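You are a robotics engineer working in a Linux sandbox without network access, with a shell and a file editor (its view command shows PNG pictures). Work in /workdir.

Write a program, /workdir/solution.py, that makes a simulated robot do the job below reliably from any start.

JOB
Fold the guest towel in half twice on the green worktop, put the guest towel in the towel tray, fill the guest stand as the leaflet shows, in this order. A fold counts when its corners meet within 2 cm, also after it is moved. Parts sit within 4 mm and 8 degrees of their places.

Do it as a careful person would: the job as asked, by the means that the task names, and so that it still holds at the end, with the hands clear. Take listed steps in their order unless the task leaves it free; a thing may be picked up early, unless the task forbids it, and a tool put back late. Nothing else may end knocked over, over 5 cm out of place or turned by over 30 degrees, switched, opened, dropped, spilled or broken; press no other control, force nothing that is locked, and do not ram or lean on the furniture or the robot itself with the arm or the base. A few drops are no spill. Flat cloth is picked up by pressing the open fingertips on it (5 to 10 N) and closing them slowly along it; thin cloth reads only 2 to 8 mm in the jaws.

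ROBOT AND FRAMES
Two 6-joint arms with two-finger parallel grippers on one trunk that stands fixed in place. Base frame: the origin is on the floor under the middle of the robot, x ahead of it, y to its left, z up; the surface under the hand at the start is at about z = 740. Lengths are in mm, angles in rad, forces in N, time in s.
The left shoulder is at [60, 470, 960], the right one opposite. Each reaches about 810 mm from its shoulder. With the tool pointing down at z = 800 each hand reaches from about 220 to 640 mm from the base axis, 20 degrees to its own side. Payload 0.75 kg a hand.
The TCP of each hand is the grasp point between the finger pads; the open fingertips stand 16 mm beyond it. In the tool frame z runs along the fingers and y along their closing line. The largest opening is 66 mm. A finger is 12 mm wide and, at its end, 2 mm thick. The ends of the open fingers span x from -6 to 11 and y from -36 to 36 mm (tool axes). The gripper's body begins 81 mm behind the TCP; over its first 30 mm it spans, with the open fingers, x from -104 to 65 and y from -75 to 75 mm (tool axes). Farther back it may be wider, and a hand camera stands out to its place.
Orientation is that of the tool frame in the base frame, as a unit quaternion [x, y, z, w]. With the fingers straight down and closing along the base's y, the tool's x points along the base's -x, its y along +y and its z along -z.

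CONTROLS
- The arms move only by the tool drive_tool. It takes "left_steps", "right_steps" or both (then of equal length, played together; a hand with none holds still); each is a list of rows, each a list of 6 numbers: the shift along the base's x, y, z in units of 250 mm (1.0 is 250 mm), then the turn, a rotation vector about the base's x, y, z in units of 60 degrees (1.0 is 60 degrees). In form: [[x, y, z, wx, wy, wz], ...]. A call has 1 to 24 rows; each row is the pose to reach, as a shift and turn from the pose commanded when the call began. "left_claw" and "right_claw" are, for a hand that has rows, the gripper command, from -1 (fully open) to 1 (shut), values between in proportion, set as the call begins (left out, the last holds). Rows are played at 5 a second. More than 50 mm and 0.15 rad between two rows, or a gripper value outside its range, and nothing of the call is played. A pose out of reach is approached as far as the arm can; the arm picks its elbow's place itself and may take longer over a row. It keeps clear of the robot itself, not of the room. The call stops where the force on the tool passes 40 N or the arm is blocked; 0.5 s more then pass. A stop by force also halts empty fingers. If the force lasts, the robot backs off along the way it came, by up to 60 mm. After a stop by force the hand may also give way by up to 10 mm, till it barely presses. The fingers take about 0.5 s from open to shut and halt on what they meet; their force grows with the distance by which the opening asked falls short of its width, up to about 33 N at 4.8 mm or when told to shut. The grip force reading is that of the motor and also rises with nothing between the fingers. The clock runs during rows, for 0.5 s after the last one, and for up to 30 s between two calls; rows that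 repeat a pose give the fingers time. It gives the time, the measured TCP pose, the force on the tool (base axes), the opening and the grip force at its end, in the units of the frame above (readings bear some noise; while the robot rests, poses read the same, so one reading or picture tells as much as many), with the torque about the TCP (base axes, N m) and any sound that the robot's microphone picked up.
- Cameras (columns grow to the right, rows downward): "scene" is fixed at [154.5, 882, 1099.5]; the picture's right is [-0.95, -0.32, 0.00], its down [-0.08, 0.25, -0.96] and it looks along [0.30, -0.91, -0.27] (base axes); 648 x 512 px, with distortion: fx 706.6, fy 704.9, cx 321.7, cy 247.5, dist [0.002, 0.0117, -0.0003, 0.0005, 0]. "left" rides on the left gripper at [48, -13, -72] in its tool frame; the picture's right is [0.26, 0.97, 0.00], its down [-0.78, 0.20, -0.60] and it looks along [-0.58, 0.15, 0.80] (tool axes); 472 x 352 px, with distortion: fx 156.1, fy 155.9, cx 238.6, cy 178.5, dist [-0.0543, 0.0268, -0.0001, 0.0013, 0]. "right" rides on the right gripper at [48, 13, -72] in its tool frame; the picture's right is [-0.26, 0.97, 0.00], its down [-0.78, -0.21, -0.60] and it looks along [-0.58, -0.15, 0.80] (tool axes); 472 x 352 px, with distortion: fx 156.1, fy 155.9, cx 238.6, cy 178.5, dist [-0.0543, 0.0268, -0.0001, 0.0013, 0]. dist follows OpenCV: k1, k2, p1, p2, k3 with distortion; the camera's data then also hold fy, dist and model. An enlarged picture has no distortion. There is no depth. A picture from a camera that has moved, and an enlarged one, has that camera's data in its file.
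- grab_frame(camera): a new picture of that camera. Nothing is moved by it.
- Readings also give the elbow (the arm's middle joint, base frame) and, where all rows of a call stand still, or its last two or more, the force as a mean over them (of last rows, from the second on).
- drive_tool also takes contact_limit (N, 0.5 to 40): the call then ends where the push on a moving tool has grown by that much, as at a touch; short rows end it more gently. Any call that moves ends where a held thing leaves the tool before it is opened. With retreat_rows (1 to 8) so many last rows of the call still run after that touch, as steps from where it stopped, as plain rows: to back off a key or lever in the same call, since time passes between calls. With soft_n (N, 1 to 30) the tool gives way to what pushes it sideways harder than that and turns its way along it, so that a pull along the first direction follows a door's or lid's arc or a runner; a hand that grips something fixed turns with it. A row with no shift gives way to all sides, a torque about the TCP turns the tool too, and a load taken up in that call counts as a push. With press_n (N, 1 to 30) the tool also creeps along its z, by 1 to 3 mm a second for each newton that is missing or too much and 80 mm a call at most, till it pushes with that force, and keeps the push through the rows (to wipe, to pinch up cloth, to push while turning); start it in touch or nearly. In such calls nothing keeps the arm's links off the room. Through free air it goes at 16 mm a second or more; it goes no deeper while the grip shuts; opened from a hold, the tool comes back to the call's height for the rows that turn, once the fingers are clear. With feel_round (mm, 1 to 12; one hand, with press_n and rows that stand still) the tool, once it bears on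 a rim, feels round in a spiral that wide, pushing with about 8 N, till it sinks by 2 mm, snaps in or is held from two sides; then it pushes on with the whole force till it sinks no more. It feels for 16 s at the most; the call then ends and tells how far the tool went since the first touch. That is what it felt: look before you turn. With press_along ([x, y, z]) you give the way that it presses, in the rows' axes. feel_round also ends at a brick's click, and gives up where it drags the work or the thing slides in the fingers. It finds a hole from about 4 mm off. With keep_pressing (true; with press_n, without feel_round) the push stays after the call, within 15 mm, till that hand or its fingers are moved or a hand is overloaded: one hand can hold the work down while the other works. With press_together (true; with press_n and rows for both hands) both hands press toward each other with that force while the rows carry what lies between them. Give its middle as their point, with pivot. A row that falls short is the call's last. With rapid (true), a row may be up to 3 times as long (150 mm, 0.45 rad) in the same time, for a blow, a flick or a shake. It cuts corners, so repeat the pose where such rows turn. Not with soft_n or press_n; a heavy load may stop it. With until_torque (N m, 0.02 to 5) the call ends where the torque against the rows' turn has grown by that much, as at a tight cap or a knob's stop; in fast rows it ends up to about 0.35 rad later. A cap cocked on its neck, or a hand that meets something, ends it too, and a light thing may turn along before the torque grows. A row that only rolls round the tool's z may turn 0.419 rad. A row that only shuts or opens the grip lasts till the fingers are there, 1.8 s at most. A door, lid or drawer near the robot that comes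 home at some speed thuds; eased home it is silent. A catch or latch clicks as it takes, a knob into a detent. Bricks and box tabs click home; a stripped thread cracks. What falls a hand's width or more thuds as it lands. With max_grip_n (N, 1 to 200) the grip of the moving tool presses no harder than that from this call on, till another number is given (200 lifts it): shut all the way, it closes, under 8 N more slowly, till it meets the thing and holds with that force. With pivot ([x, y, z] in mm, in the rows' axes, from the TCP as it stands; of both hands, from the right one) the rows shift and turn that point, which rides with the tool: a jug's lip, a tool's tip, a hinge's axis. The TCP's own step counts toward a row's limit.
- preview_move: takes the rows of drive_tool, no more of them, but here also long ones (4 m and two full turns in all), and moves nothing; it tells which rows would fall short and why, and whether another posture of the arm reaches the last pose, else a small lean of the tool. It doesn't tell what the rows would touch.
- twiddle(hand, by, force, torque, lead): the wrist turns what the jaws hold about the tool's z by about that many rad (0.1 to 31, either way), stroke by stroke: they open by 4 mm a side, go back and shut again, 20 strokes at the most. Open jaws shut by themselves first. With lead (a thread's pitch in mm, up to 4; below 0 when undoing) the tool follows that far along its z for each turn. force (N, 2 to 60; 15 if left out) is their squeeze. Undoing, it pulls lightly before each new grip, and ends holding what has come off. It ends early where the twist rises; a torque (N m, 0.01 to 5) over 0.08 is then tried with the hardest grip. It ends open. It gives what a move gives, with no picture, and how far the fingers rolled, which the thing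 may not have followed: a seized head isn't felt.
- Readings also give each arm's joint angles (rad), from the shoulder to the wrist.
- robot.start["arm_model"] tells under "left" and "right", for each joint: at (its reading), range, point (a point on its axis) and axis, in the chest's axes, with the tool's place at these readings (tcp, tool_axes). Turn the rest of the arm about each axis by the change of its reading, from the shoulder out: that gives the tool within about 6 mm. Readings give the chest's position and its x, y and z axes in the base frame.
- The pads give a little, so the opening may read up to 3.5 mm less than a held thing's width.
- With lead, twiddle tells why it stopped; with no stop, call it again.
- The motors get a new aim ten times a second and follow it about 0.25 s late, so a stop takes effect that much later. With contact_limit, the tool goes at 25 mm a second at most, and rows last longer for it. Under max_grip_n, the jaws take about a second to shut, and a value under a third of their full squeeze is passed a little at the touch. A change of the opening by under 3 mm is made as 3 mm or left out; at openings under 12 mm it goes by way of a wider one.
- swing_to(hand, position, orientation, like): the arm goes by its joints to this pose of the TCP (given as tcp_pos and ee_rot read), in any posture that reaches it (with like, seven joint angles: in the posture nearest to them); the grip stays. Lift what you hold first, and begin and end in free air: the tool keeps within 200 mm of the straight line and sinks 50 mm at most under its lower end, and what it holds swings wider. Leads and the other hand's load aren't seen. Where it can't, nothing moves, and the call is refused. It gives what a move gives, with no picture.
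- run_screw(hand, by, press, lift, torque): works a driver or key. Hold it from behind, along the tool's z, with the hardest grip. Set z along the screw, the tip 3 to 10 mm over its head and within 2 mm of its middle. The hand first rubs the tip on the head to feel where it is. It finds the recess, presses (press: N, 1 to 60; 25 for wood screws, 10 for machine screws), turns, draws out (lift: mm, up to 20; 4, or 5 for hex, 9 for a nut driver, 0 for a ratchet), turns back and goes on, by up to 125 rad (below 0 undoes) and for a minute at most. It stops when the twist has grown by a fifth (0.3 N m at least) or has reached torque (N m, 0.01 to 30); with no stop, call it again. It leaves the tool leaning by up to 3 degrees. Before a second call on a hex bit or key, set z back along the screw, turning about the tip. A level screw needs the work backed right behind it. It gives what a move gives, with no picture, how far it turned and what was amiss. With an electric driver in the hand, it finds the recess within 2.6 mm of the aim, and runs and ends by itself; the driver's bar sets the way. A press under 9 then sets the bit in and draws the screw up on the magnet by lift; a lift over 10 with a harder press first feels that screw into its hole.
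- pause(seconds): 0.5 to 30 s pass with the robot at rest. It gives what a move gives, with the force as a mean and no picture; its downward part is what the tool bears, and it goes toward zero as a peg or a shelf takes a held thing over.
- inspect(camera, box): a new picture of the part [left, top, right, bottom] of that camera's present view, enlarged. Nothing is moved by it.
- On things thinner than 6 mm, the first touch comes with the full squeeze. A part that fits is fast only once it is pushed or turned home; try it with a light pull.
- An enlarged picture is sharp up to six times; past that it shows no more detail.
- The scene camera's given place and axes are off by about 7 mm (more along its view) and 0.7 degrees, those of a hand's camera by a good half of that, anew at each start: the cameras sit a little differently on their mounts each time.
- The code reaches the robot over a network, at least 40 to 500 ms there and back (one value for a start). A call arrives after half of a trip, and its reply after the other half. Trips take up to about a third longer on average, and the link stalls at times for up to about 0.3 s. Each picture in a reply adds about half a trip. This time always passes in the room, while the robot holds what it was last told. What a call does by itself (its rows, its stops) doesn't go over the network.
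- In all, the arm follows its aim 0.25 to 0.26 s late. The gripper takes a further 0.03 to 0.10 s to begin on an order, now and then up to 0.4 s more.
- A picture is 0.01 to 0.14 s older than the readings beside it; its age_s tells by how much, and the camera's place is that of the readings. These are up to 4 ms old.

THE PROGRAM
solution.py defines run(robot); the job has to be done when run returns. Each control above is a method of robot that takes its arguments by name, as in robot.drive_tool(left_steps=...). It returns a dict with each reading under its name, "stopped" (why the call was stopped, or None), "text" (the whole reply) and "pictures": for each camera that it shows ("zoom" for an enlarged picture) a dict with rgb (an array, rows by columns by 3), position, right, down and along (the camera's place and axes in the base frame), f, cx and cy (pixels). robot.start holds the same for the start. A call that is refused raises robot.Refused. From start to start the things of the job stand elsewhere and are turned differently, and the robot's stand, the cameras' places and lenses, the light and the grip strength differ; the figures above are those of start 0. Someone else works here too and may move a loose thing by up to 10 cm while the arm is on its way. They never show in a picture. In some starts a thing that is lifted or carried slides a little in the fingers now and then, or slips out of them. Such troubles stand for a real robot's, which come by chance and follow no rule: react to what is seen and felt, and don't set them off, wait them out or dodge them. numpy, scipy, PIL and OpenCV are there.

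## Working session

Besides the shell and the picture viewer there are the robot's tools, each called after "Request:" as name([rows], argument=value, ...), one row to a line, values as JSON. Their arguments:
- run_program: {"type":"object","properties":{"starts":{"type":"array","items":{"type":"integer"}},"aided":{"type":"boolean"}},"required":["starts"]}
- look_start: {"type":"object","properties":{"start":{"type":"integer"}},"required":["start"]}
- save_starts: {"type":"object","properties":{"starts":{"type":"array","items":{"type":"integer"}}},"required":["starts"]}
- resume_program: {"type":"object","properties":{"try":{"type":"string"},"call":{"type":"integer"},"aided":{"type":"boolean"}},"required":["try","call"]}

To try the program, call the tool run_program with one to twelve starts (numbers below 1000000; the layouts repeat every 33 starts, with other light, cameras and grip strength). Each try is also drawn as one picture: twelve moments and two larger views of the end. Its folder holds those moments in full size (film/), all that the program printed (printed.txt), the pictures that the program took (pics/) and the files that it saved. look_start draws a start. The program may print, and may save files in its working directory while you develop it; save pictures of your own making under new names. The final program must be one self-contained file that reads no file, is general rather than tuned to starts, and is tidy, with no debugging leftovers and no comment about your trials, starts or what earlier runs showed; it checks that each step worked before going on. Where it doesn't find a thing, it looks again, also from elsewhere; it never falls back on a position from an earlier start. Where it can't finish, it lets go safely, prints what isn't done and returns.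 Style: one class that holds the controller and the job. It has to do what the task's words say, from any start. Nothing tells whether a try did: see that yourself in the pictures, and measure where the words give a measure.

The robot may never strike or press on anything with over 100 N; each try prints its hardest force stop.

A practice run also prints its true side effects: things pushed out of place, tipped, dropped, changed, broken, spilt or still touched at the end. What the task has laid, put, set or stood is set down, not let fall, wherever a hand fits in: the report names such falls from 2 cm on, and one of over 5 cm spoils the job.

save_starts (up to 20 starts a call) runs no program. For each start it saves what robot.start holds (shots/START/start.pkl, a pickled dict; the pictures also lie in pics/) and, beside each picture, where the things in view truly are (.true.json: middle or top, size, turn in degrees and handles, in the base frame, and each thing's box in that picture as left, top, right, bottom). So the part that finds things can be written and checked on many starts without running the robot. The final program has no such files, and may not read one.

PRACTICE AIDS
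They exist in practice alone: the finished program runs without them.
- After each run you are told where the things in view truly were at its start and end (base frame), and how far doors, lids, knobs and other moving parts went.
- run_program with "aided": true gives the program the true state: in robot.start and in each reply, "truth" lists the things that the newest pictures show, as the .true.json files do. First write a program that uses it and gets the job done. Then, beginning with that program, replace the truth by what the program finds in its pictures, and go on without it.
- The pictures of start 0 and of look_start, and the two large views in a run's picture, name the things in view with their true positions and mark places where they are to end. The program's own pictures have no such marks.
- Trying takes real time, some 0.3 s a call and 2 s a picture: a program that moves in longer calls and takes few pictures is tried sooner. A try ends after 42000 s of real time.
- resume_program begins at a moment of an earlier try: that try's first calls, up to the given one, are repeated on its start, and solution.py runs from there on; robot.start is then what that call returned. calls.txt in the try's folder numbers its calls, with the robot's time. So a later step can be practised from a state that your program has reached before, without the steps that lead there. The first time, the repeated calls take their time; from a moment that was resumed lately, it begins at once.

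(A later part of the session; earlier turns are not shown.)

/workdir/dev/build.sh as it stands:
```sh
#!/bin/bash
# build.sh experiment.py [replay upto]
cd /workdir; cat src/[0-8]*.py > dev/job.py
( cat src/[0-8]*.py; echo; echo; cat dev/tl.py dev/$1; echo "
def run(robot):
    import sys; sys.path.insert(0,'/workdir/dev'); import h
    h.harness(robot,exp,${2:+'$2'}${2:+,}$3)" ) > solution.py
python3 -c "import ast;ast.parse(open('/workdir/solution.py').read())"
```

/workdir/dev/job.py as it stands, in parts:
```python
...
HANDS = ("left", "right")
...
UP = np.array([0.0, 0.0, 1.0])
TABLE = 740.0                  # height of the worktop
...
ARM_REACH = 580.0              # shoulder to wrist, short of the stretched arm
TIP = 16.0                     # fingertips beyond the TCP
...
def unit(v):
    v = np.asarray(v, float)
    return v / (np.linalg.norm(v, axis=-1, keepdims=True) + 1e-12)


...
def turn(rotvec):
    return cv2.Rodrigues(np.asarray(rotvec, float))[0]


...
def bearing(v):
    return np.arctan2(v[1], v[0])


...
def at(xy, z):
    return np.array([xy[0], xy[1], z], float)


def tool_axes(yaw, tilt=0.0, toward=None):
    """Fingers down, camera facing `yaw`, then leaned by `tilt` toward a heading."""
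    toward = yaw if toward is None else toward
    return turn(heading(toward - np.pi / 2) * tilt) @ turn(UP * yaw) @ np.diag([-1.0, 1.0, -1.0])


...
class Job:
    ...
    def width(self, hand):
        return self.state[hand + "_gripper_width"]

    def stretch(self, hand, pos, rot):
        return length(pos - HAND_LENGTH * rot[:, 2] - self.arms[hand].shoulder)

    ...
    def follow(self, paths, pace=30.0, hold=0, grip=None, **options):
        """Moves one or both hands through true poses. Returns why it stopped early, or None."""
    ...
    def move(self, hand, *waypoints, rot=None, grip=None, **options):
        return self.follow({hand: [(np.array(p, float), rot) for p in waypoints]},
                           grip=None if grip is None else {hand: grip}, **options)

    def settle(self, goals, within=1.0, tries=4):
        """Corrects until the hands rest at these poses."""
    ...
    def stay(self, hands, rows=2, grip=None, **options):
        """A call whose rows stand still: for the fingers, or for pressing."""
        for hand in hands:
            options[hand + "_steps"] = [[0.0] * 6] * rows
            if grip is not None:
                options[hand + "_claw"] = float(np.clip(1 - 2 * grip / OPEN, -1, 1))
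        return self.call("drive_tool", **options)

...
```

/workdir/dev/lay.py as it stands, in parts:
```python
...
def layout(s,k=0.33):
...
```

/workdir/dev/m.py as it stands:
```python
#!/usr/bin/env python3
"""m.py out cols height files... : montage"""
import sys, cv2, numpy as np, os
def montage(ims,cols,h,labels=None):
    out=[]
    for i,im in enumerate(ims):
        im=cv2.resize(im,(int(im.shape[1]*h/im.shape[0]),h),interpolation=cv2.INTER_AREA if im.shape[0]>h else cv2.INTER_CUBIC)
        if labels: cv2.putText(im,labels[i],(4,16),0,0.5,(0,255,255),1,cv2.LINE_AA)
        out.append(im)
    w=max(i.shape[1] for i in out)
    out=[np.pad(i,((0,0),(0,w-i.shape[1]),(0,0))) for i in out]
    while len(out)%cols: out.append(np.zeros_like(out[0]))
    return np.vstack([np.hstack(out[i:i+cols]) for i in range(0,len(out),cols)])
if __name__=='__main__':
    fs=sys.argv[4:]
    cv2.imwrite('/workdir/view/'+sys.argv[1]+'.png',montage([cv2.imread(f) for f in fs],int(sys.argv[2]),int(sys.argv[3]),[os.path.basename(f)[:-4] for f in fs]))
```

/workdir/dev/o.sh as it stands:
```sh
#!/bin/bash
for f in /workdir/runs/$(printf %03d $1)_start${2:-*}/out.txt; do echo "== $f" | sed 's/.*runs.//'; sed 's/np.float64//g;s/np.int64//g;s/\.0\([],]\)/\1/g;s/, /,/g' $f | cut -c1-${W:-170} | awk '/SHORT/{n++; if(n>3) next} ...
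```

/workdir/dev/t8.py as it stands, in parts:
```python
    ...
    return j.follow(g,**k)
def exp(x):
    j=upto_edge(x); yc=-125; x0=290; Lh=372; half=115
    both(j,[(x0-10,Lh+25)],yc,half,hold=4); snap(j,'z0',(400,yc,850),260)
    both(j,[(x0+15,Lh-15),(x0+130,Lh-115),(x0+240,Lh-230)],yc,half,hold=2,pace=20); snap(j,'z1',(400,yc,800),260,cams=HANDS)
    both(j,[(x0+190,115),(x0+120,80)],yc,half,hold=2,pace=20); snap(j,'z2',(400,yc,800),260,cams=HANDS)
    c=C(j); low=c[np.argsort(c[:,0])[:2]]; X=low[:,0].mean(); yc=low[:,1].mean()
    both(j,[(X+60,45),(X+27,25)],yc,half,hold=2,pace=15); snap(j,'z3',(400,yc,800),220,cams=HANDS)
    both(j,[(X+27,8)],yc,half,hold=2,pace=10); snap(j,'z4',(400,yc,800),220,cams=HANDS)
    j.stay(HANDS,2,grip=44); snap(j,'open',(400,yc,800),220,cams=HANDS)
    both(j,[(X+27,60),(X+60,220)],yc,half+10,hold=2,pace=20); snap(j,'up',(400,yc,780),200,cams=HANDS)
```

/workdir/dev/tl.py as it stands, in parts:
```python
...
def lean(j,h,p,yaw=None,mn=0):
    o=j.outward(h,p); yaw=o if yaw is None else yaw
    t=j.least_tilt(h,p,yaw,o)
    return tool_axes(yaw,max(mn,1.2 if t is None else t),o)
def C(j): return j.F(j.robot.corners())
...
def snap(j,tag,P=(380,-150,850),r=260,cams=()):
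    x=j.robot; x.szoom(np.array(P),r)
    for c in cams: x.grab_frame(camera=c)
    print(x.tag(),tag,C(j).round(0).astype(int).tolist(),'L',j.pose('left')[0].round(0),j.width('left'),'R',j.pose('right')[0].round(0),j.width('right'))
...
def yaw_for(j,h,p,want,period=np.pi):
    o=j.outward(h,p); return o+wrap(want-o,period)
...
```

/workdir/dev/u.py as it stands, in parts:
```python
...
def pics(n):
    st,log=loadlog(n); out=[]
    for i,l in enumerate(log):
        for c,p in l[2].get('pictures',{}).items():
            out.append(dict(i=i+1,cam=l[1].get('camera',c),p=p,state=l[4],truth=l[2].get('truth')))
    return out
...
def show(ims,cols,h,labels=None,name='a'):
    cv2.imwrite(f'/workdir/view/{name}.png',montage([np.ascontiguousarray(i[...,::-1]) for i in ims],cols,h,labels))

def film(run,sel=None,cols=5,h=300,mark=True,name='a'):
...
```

View /workdir/view/a.png

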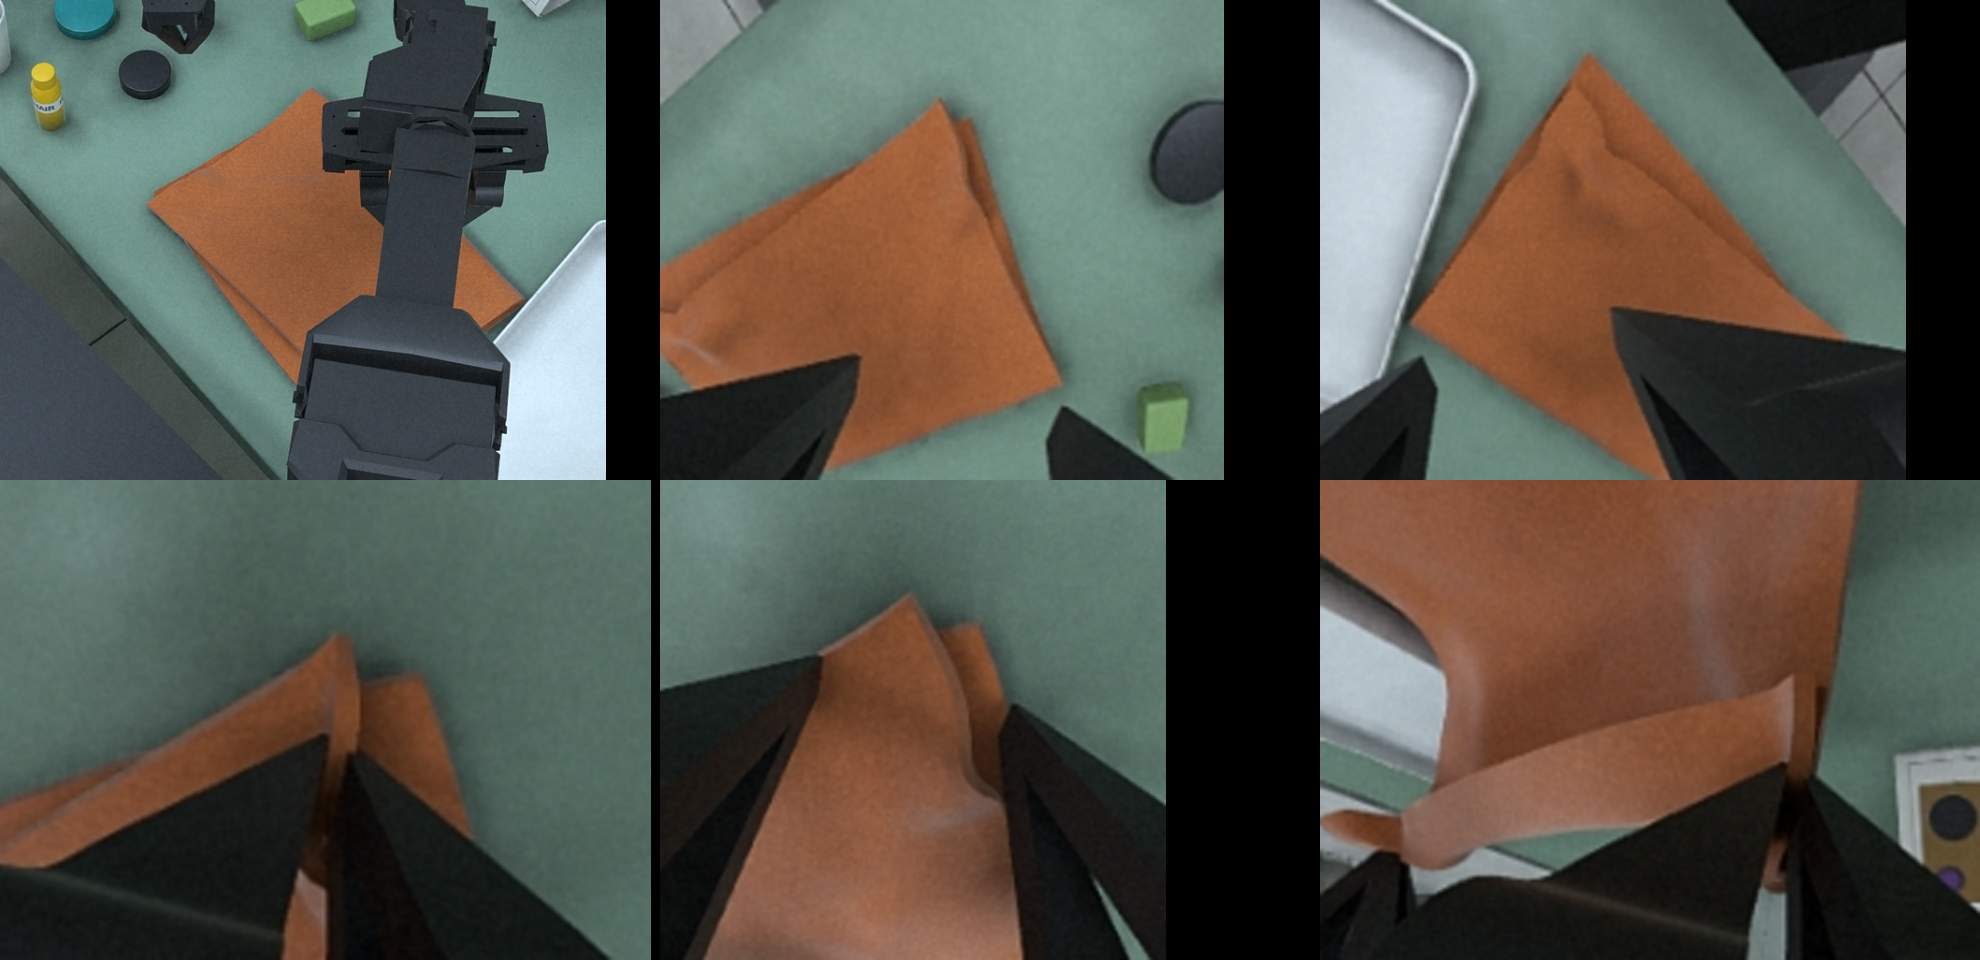

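```bash
cd /workdir/dev; sed 's/^def exp(x):/def upto_fold1(x):/' t8.py > t9.py; cat >> t9.py <<'E'
    return j
def variant():
    import os
    f='/workdir/dev/var.txt'; v=open(f).read().split()
    if os.getcwd().startswith('/workdir/runs'): open(f,'w').write(' '.join(v[1:]+v[:1]))
    print('variant',v[0]); return eval('dict(%s)'%v[0])
def edge_axes(j,h,p,inward,roll,mn=0):
    """closing line along inward; roll>0 points the tool inward"""
    yaw=yaw_for(j,h,p,bearing(inward)+np.pi/2)
    for t in np.arange(mn,.8,.04):
        R=turn(np.cross(inward,UP)*roll)@tool_axes(yaw,t)
        if j.stretch(h,at(p,790),R)<ARM_REACH: break
    return R,yaw,t
def edge_pinch(j,h,M,inward,roll=.08,opening=56,gap=7,force=7,thick=3):
    x=j.robot; R,yaw,t=edge_axes(j,h,M,inward,roll); y=R[:,1]*np.sign(R[:,1]@inward)
    tcp=at(M,TABLE)-inward*gap+y*opening/2-TIP*R[:,2]+UP*6*np.sin(t)
    j.follow({h:[(tcp+UP*110,lean(j,h,tcp+UP*110,yaw,t)),(tcp+UP*35,R)]},grip={h:opening}); 
    j.move(h,tcp+UP*16,rot=R,hold=1); j.settle({h:(tcp+UP*16,R)},1.5); 
    rel=lambda:(j.pose(h)[0]-tcp)@turn(UP*bearing(inward))
    j.move(h,tcp+UP*5,rot=R,hold=1,pace=5)
    opt=dict(press_n=force,press_along=[0,0,-1]); j.stay([h],7,**opt); a=rel(); x.inspect(camera=h,box=[120,60,356,236])
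    j.stay([h],2,grip=0,**opt); b=rel(); x.inspect(camera=h,box=[120,60,356,236])
    print(x.tag(),h,'pinch tilt %.2f'%t,a,b,'w',j.width(h)); return R,yaw
def exp(x):
    j=upto_fold1(x); V=variant(); c=C(j); A=at((c[0]+c[3])/2,TABLE); B=at((c[1]+c[2])/2,TABLE); e=unit(B-A); n=np.cross(UP,e)
    end=V.pop('end',-.6)
    j.follow({'left':[(np.array([300,230,900.]),tool_axes(-1.2,.8))]},pace=45)
    M=A+n*95; N=B+n*95; h='right'
    R,yaw=edge_pinch(j,h,M,e,**V); P=j.pose(h)[0]
    def pose(p,roll): return (p,edge_axes(j,h,p,e,roll)[0])
    j.follow({h:[pose(P+e*15+UP*45,0)]},hold=1,pace=15); snap(j,'lift',(400,-125,780),200,cams=HANDS)
    j.follow({h:[pose(M+e*140+UP*135,end/2)]},hold=1,pace=20); snap(j,'top',(400,-125,780),200,cams=HANDS)
    j.follow({h:[pose(M+e*210+UP*90,end),pose(N-e*12+UP*35,end)]},hold=2,pace=20); snap(j,'over',(400,-125,780),200,cams=HANDS)
    j.stay([h],2,grip=30); p,R=j.pose(h); j.move(h,p+e*45+UP*15,p+e*70+UP*60,hold=1,pace=15)
    j.move(h,at(N-e*70,960),rot=tool_axes(0,0),hold=2,grip=66); snap(j,'done',(400,-125,780),200,cams=HANDS)
E
echo "roll=.08 roll=.5" > var.txt; ./build.sh t9.py 16_14 90; python3 rp.py 16_14 | tail -1
```

```text
variant roll=.08
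```

Request:
resume_program(try="016_start14", call=90, aided=true)

```text
start 14: the program ran to its end; ended at 168 s after 26 calls; force stops 0; side effects: none; picture: runs/017_start14/film.png
truly, at the start (base frame, mm): guest towel middle [505.0, -153.0, 764.0], its own corners [[419.0, -134.0, 743.0], [492.0, -215.0, 743.0], [624.0, -237.0, 743.0], [432.0, -121.0, 789.0]], 23% lying open; green worktop top [624.0, -47.0, 740.0], turned -94.0 degrees; towel tray top [473.0, -384.0, 744.0], turned -85.0 degrees; cotton pot middle [448.0, 397.0, 761.0], turned 57.0 degrees; guest tumbler middle [327.0, 248.0, 776.0], turned 176.0 degrees; wrapped guest soap middle [587.0, 59.0, 754.0], turned -108.0 degrees; blue miniature middle [494.0, 144.0, 777.0], turned -106.0 degrees; yellow miniature middle [327.0, 153.0, 777.0], turned -177.0 degrees; red miniature middle [327.0, 425.0, 777.0], turned 93.0 degrees; purple miniature middle [408.0, 302.0, 777.0], turned 169.0 degrees; pot lid middle [420.0, 128.0, 747.0], turned -172.0 degrees; tumbler cover middle [427.0, 223.0, 747.0], turned -85.0 degrees; guest stand middle [587.0, 301.0, 751.0], turned -94.0 degrees; towel tray middle [473.0, -384.0, 752.0], turned -85.0 degrees
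truly, at the end (base frame, mm): guest towel middle [396.0, -191.0, 756.0], its own corners [[301.0, -271.0, 743.0], [308.0, -233.0, 749.0], [293.0, -230.0, 743.0], [315.0, -261.0, 785.0]], 26% lying open; green worktop top [624.0, -47.0, 740.0], turned -94.0 degrees; towel tray top [473.0, -384.0, 744.0], turned -85.0 degrees; cotton pot middle [448.0, 397.0, 761.0], turned 57.0 degrees; guest tumbler middle [327.0, 248.0, 776.0], turned 176.0 degrees; wrapped guest soap middle [587.0, 59.0, 754.0], turned -108.0 degrees; blue miniature middle [494.0, 144.0, 777.0], turned -106.0 degrees; yellow miniature middle [327.0, 153.0, 777.0], turned -177.0 degrees; purple miniature middle [408.0, 302.0, 777.0], turned 169.0 degrees; pot lid middle [420.0, 128.0, 747.0], turned -172.0 degrees; tumbler cover middle [427.0, 223.0, 747.0], turned -85.0 degrees; towel tray middle [473.0, -384.0, 752.0], turned -85.0 degrees; guest stand middle [587.0, 301.0, 751.0], turned -94.0 degrees
```

```bash
cd /workdir/dev; N=7 ./o.sh 17; python3 -c "
from u import *
film(['17_14'],sel=lambda q:q['i']>90,cols=5,h=300)"
```

```text
017_start14/out.txt
variant roll=.08
[98 t151 r49] right pinch tilt 0.44 [2.1 1.  2. ] [1.  4.9 3.7] w 8.5
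[102 t153 r67] lift [[349,28,778],[304,-228,749],[289,-227,743],[368,26,767]] L [300. 231. 911.] 44.2 R [412. -21. 800.] 7.8
[106 t156 r87] top [[335,-80,871],[304,-228,749],[289,-227,743],[360,-73,856]] L [300. 231. 911.] 44.2 R [ 407. -124.  877.] 7.6
[110 t160 r106] over [[299,-250,797],[304,-233,750],[289,-230,743],[327,-216,813]] L [300. 231. 911.] 44.2 R [ 394. -244.  783.] 7.6
[116 t167 r121] done [[297,-271,743],[304,-233,749],[289,-229,743],[311,-261,785]] L [300. 231. 911.] 44.2 R [ 405. -188.  957.] 65.5
[116 t167 r121] end
```

View /workdir/view/a.png

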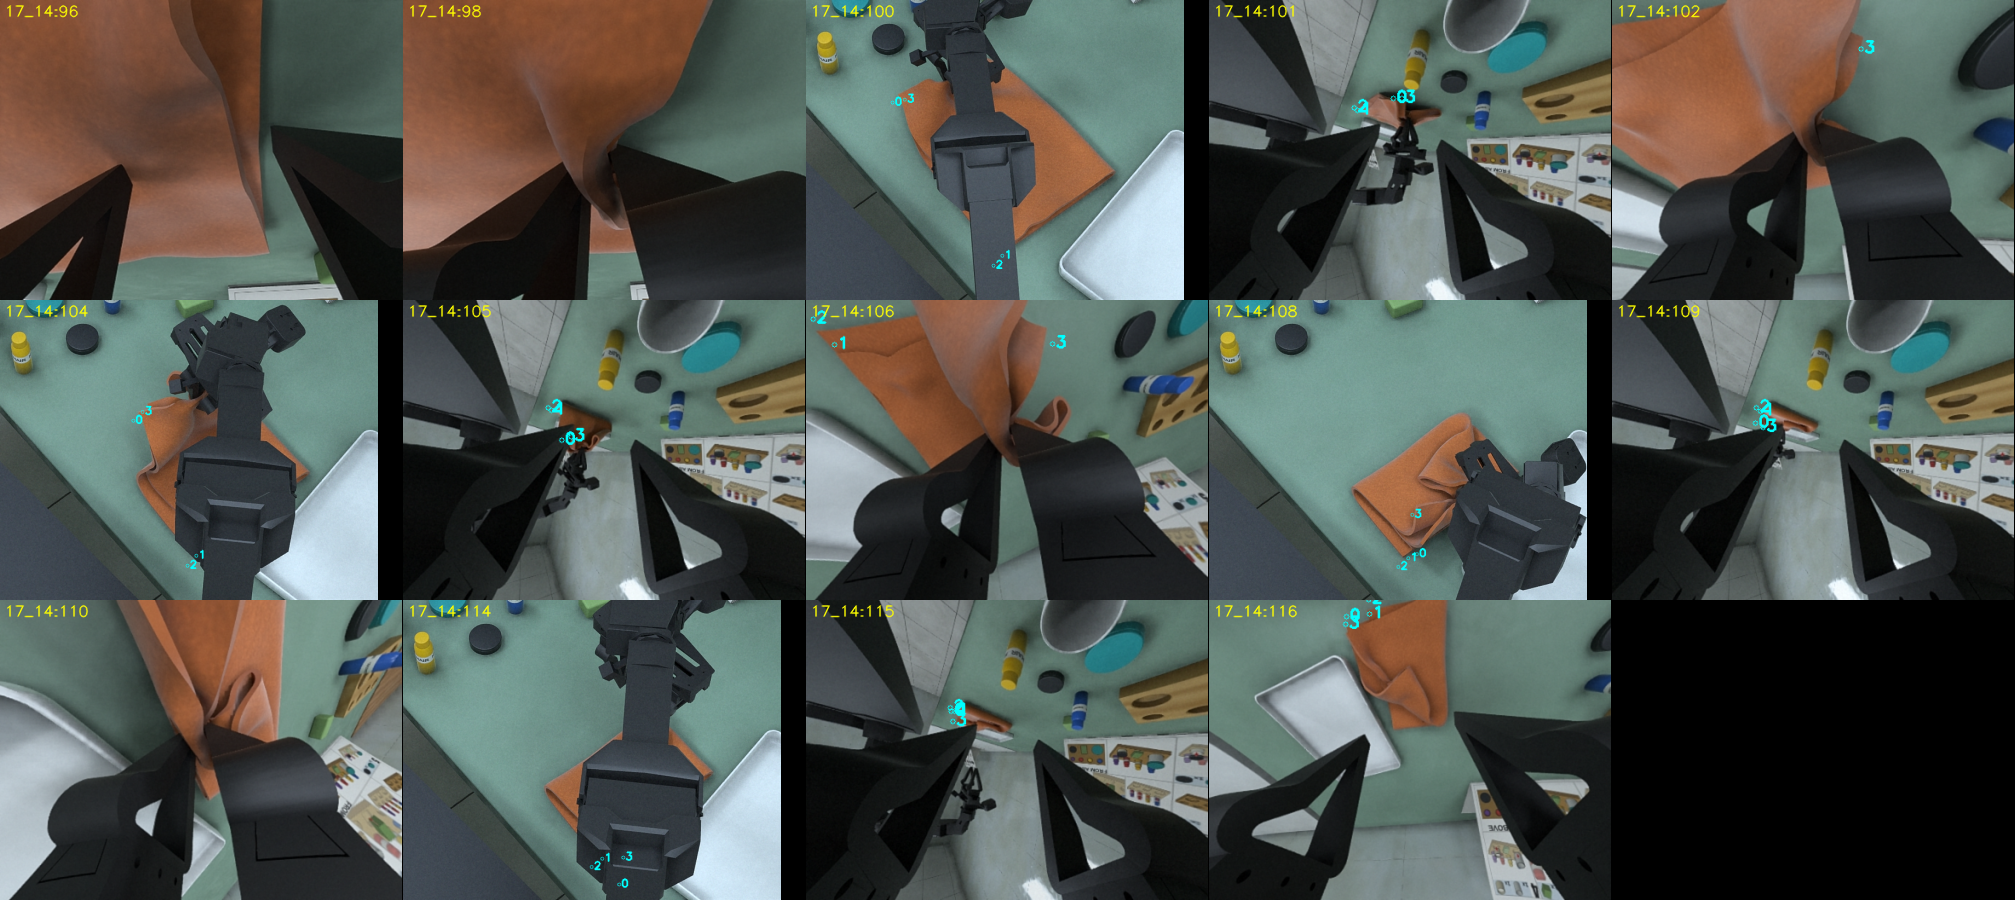

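```bash
cd /workdir/dev; python3 -c "
from u import *
P={q['i']:q['p']['rgb'] for q in pics('17_14')}
g=lambda a:(255*(a/255.)**.7).astype(np.uint8)
show([g(P[98]),g(P[102][80:240,140:340]),g(P[106][80:240,140:340]),g(P[110][80:240,140:340]),P[108],P[104]],3,480)"; python3 lay.py >/dev/null; cat lay.py | head -30
```

```text
from u import *
import sys
def layout(s,k=0.33):
    T=truth0(s); W,Hh=int(1500*k),int(820*k); im=np.full((Hh,W,3),255,np.uint8)
    f=lambda P:np.round(np.c_[(700-np.atleast_2d(P)[:,1])*k,(900-np.atleast_2d(P)[:,0])*k]).astype(np.int32)
    t=T.get('green worktop')
    if t: cv2.fillPoly(im,[f(rect(t['top'],t['size'],t['yaw'],740))],(200,230,200))
    for sy in(470,-470):
        cv2.polylines(im,[f(circ([60,sy],575,0,80))],False,(150,150,150)); cv2.polylines(im,[f(circ([60,sy],690,0,80))],False,(200,200,200))
    for n,t in T.items():
        if n=='green worktop': continue
        if n=='guest towel':
            cv2.fillPoly(im,[f(np.array(t['corners']))],(255,150,60))
            for i,c in enumerate(f(np.array(t['own_corners']))): cv2.putText(im,str(i),tuple(c),0,0.35,(0,0,0))
        elif n=='towel tray': cv2.fillPoly(im,[f(rect(t.get('top',t.get('centre')),[210,270],t['yaw'],765))],(170,170,170))
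        elif n=='leaflet': cv2.polylines(im,[f(rect(t['centre'],t['size'],t['yaw'],765))],True,(0,0,0))
        elif n in('guest stand','wrapped guest soap'): cv2.fillPoly(im,[f(rect(t['centre'],t['size'],t['yaw'],0))],(150,110,50) if 'stand' in n else (90,160,0))
        else: cv2.fillPoly(im,[f(circ(t['centre'],t['size'][0]/2,0))],(200,0,0) if 'mini' in n else (0,0,200))
    return im
if __name__=='__main__':
    S=list(range(int(sys.argv[1]),int(sys.argv[2])))
    show([layout(s) for s in S],4,270,[str(s) for s in S])Traceback (most recent call last):
  File "/workdir/dev/lay.py", line 21, in <module>
    S=list(range(int(sys.argv[1]),int(sys.argv[2])))
                     ~~~~~~~~^^^
IndexError: list index out of range
```

View /workdir/view/a.png

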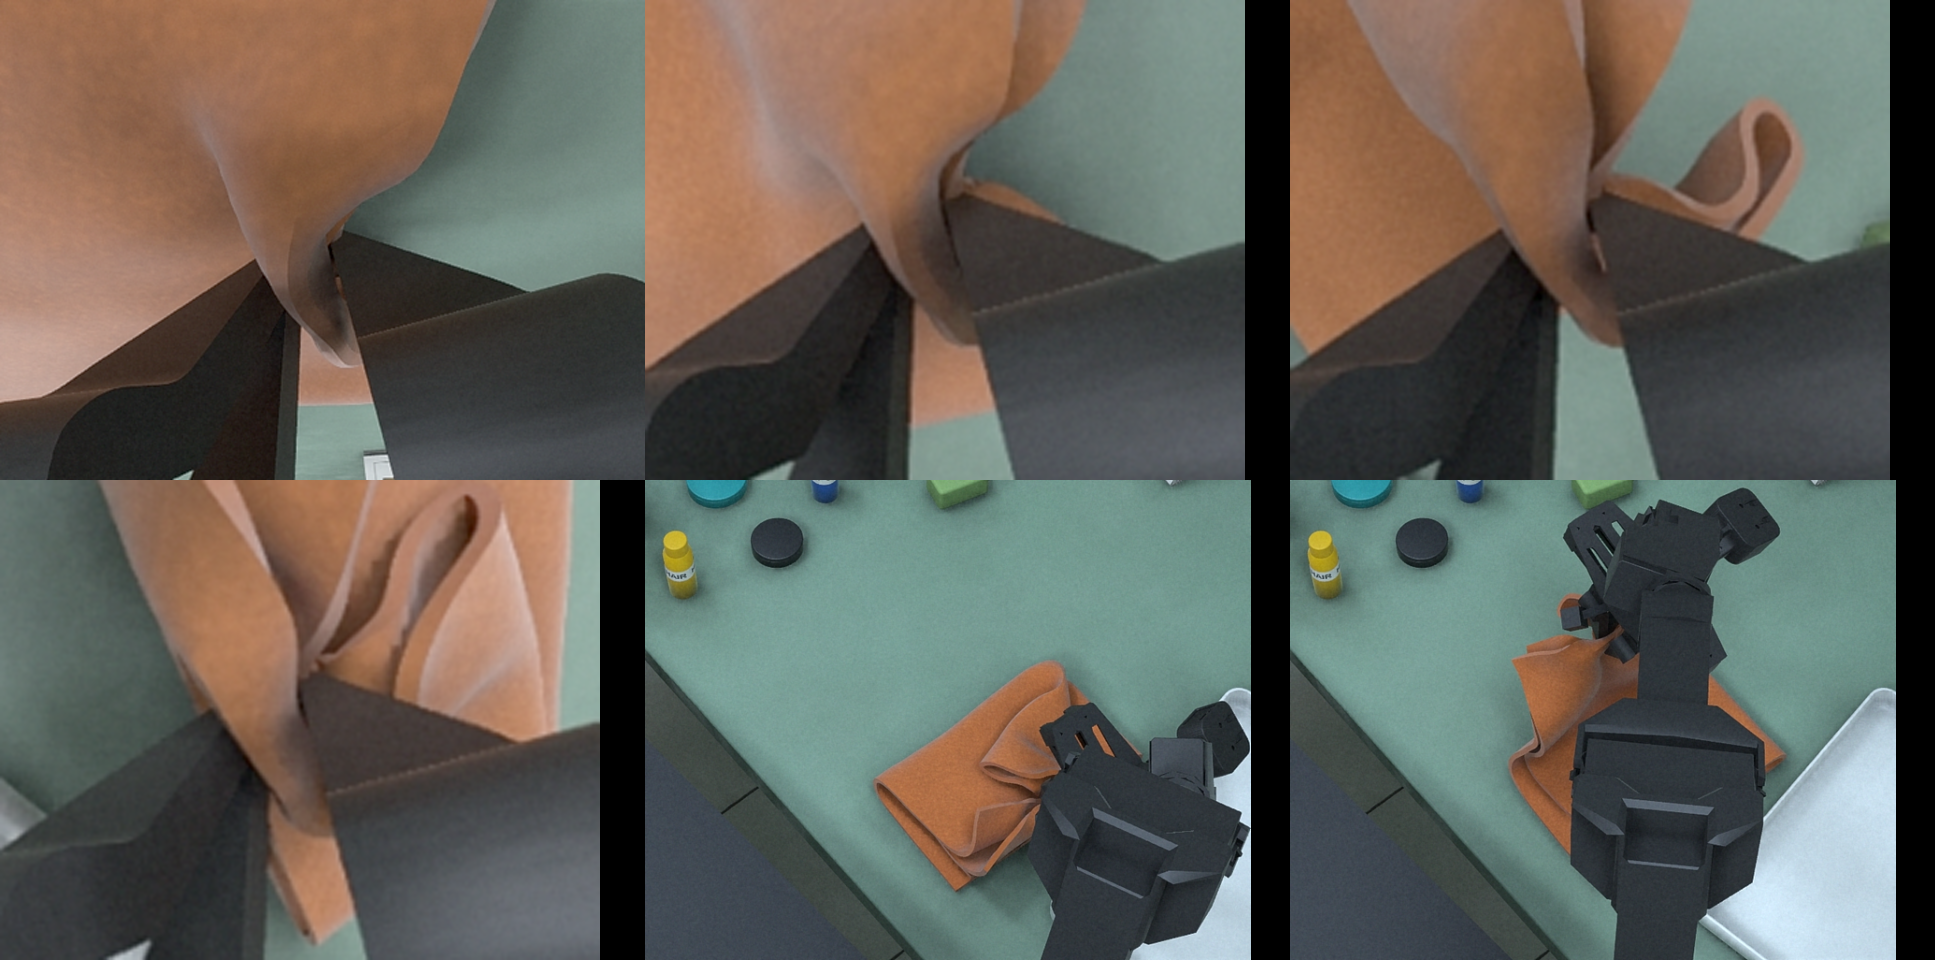

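```bash
cd /workdir/dev; sed 's/^def exp(x):/def exp9(x):/' t9.py > t10.py; cat >> t10.py <<'E'
def exp(x):
    j=upto_fold1(x); V=variant(); c=C(j); A=at(c[3],TABLE); B=at(c[2],TABLE); e=unit(B-A); n=np.cross(UP,e); h='right'
    j.follow({'left':[(np.array([300,230,900.]),tool_axes(-1.2,.8))]},pace=45)
    M=(A+B)/2+n*V.get('d',95)
    R,yaw=edge_pinch(j,h,M-e*33,e,roll=0,opening=66,gap=0,force=V.get('f',8)); P=j.pose(h)[0]
    def pose(p,roll): return (p,edge_axes(j,h,p,e,roll)[0])
    j.follow({h:[pose(P+UP*60,0)]},hold=1,pace=15); snap(j,'lift',(400,-125,780),200,cams=HANDS)
    j.follow({h:[pose(P+UP*170,0)]},hold=3,pace=20); snap(j,'top',(400,-125,820),200,cams=HANDS)
    P=P-e*50
    j.follow({h:[pose(P+UP*150,0),pose(P+UP*105+e*15,-.2),pose(P+UP*55+e*85,-.6),pose(P+UP*15+e*140,-.8)]},hold=2,pace=15); snap(j,'over',(400,-125,780),200,cams=HANDS)
    j.stay([h],2,grip=40); p,R=j.pose(h); j.move(h,p+e*30+UP*30,p+e*50+UP*70,hold=1,pace=15)
    j.move(h,at(p-e*70-n*30,960),rot=tool_axes(0,0),hold=2,grip=66); snap(j,'done',(400,-125,780),200,cams=HANDS)
E
echo "f=8" > var.txt; ./build.sh t10.py 16_14 90; python3 rp.py 16_14 | tail -1
```

```text
variant f=8
```

Request:
resume_program(try="016_start14", call=90, aided=true)

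```text
start 14: the program ran to its end; ended at 171 s after 27 calls; force stops 0; side effects: none; picture: runs/018_start14/film.png
truly, at the start (base frame, mm): guest towel middle [505.0, -153.0, 764.0], its own corners [[419.0, -134.0, 743.0], [492.0, -215.0, 743.0], [624.0, -237.0, 743.0], [432.0, -121.0, 789.0]], 23% lying open; green worktop top [624.0, -47.0, 740.0], turned -94.0 degrees; towel tray top [473.0, -384.0, 744.0], turned -85.0 degrees; cotton pot middle [448.0, 397.0, 761.0], turned 57.0 degrees; guest tumbler middle [327.0, 248.0, 776.0], turned 176.0 degrees; wrapped guest soap middle [587.0, 59.0, 754.0], turned -108.0 degrees; blue miniature middle [494.0, 144.0, 777.0], turned -106.0 degrees; yellow miniature middle [327.0, 153.0, 777.0], turned -177.0 degrees; red miniature middle [327.0, 425.0, 777.0], turned 93.0 degrees; purple miniature middle [408.0, 302.0, 777.0], turned 169.0 degrees; pot lid middle [420.0, 128.0, 747.0], turned -172.0 degrees; tumbler cover middle [427.0, 223.0, 747.0], turned -85.0 degrees; guest stand middle [587.0, 301.0, 751.0], turned -94.0 degrees; towel tray middle [473.0, -384.0, 752.0], turned -85.0 degrees
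truly, at the end (base frame, mm): guest towel middle [413.0, -152.0, 762.0], its own corners [[345.0, -92.0, 749.0], [367.0, -140.0, 742.0], [341.0, -134.0, 743.0], [342.0, -86.0, 743.0]], 21% lying open; green worktop top [624.0, -47.0, 740.0], turned -94.0 degrees; towel tray top [473.0, -384.0, 744.0], turned -85.0 degrees; cotton pot middle [448.0, 397.0, 761.0], turned 57.0 degrees; guest tumbler middle [327.0, 248.0, 776.0], turned 176.0 degrees; wrapped guest soap middle [587.0, 59.0, 754.0], turned -108.0 degrees; blue miniature middle [494.0, 144.0, 777.0], turned -106.0 degrees; yellow miniature middle [327.0, 153.0, 777.0], turned -177.0 degrees; purple miniature middle [408.0, 302.0, 777.0], turned 169.0 degrees; pot lid middle [420.0, 128.0, 747.0], turned -172.0 degrees; tumbler cover middle [427.0, 223.0, 747.0], turned -85.0 degrees; guest stand middle [587.0, 301.0, 751.0], turned -94.0 degrees; towel tray middle [473.0, -384.0, 752.0], turned -85.0 degrees
```

```bash
cd /workdir/dev; N=7 ./o.sh 18; python3 -c "
from u import *
film(['18_14'],sel=lambda q:q['i']>90,cols=5,h=300)"
```

```text
018_start14/out.txt
variant f=8
[98 t151 r51] right pinch tilt 0.00 [-1.8  2.2  6.8] [-4.5  4.5  7.1] w 9.7
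[102 t153 r70] lift [[310,-32,751],[308,-206,750],[293,-207,743],[325,-20,745]] L [300. 231. 911.] 44.2 R [ 409. -127.  810.] 9.4
[106 t157 r87] top [[338,-103,800],[359,-158,799],[343,-154,789],[347,-107,784]] L [300. 231. 911.] 44.2 R [ 414. -119.  932.] 9.4
[111 t163 r122] over [[342,-92,750],[363,-140,742],[338,-134,743],[340,-86,743]] L [300. 231. 911.] 44.2 R [ 396. -210.  779.] 9.2
[117 t170 r139] done [[341,-92,749],[363,-140,742],[337,-134,743],[338,-86,743]] L [300. 231. 911.] 44.2 R [ 382. -137.  958.] 66.0
[117 t170 r139] end
```

View /workdir/view/a.png

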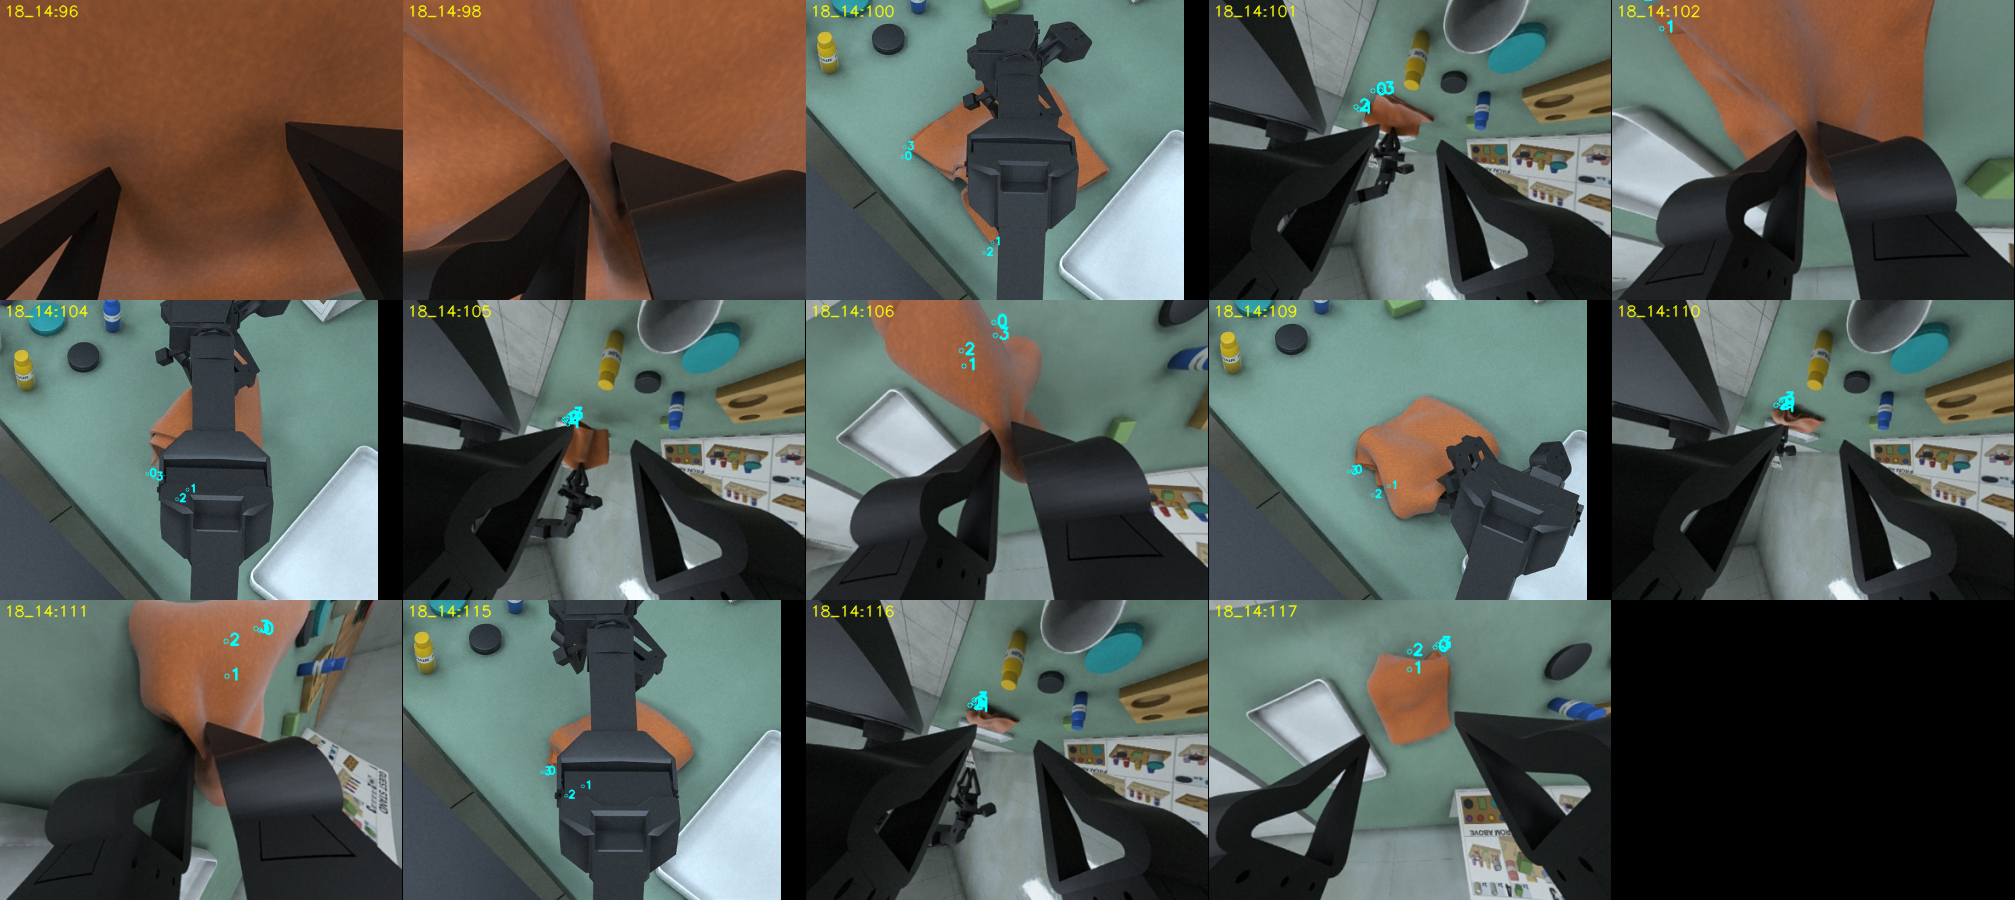

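```bash
cd /workdir/dev; python3 -c "
from lay import *
show([layout(s,0.27)[35:,:] for s in range(33)],5,187,[str(s) for s in range(33)])"
```

```text
(no output)
```

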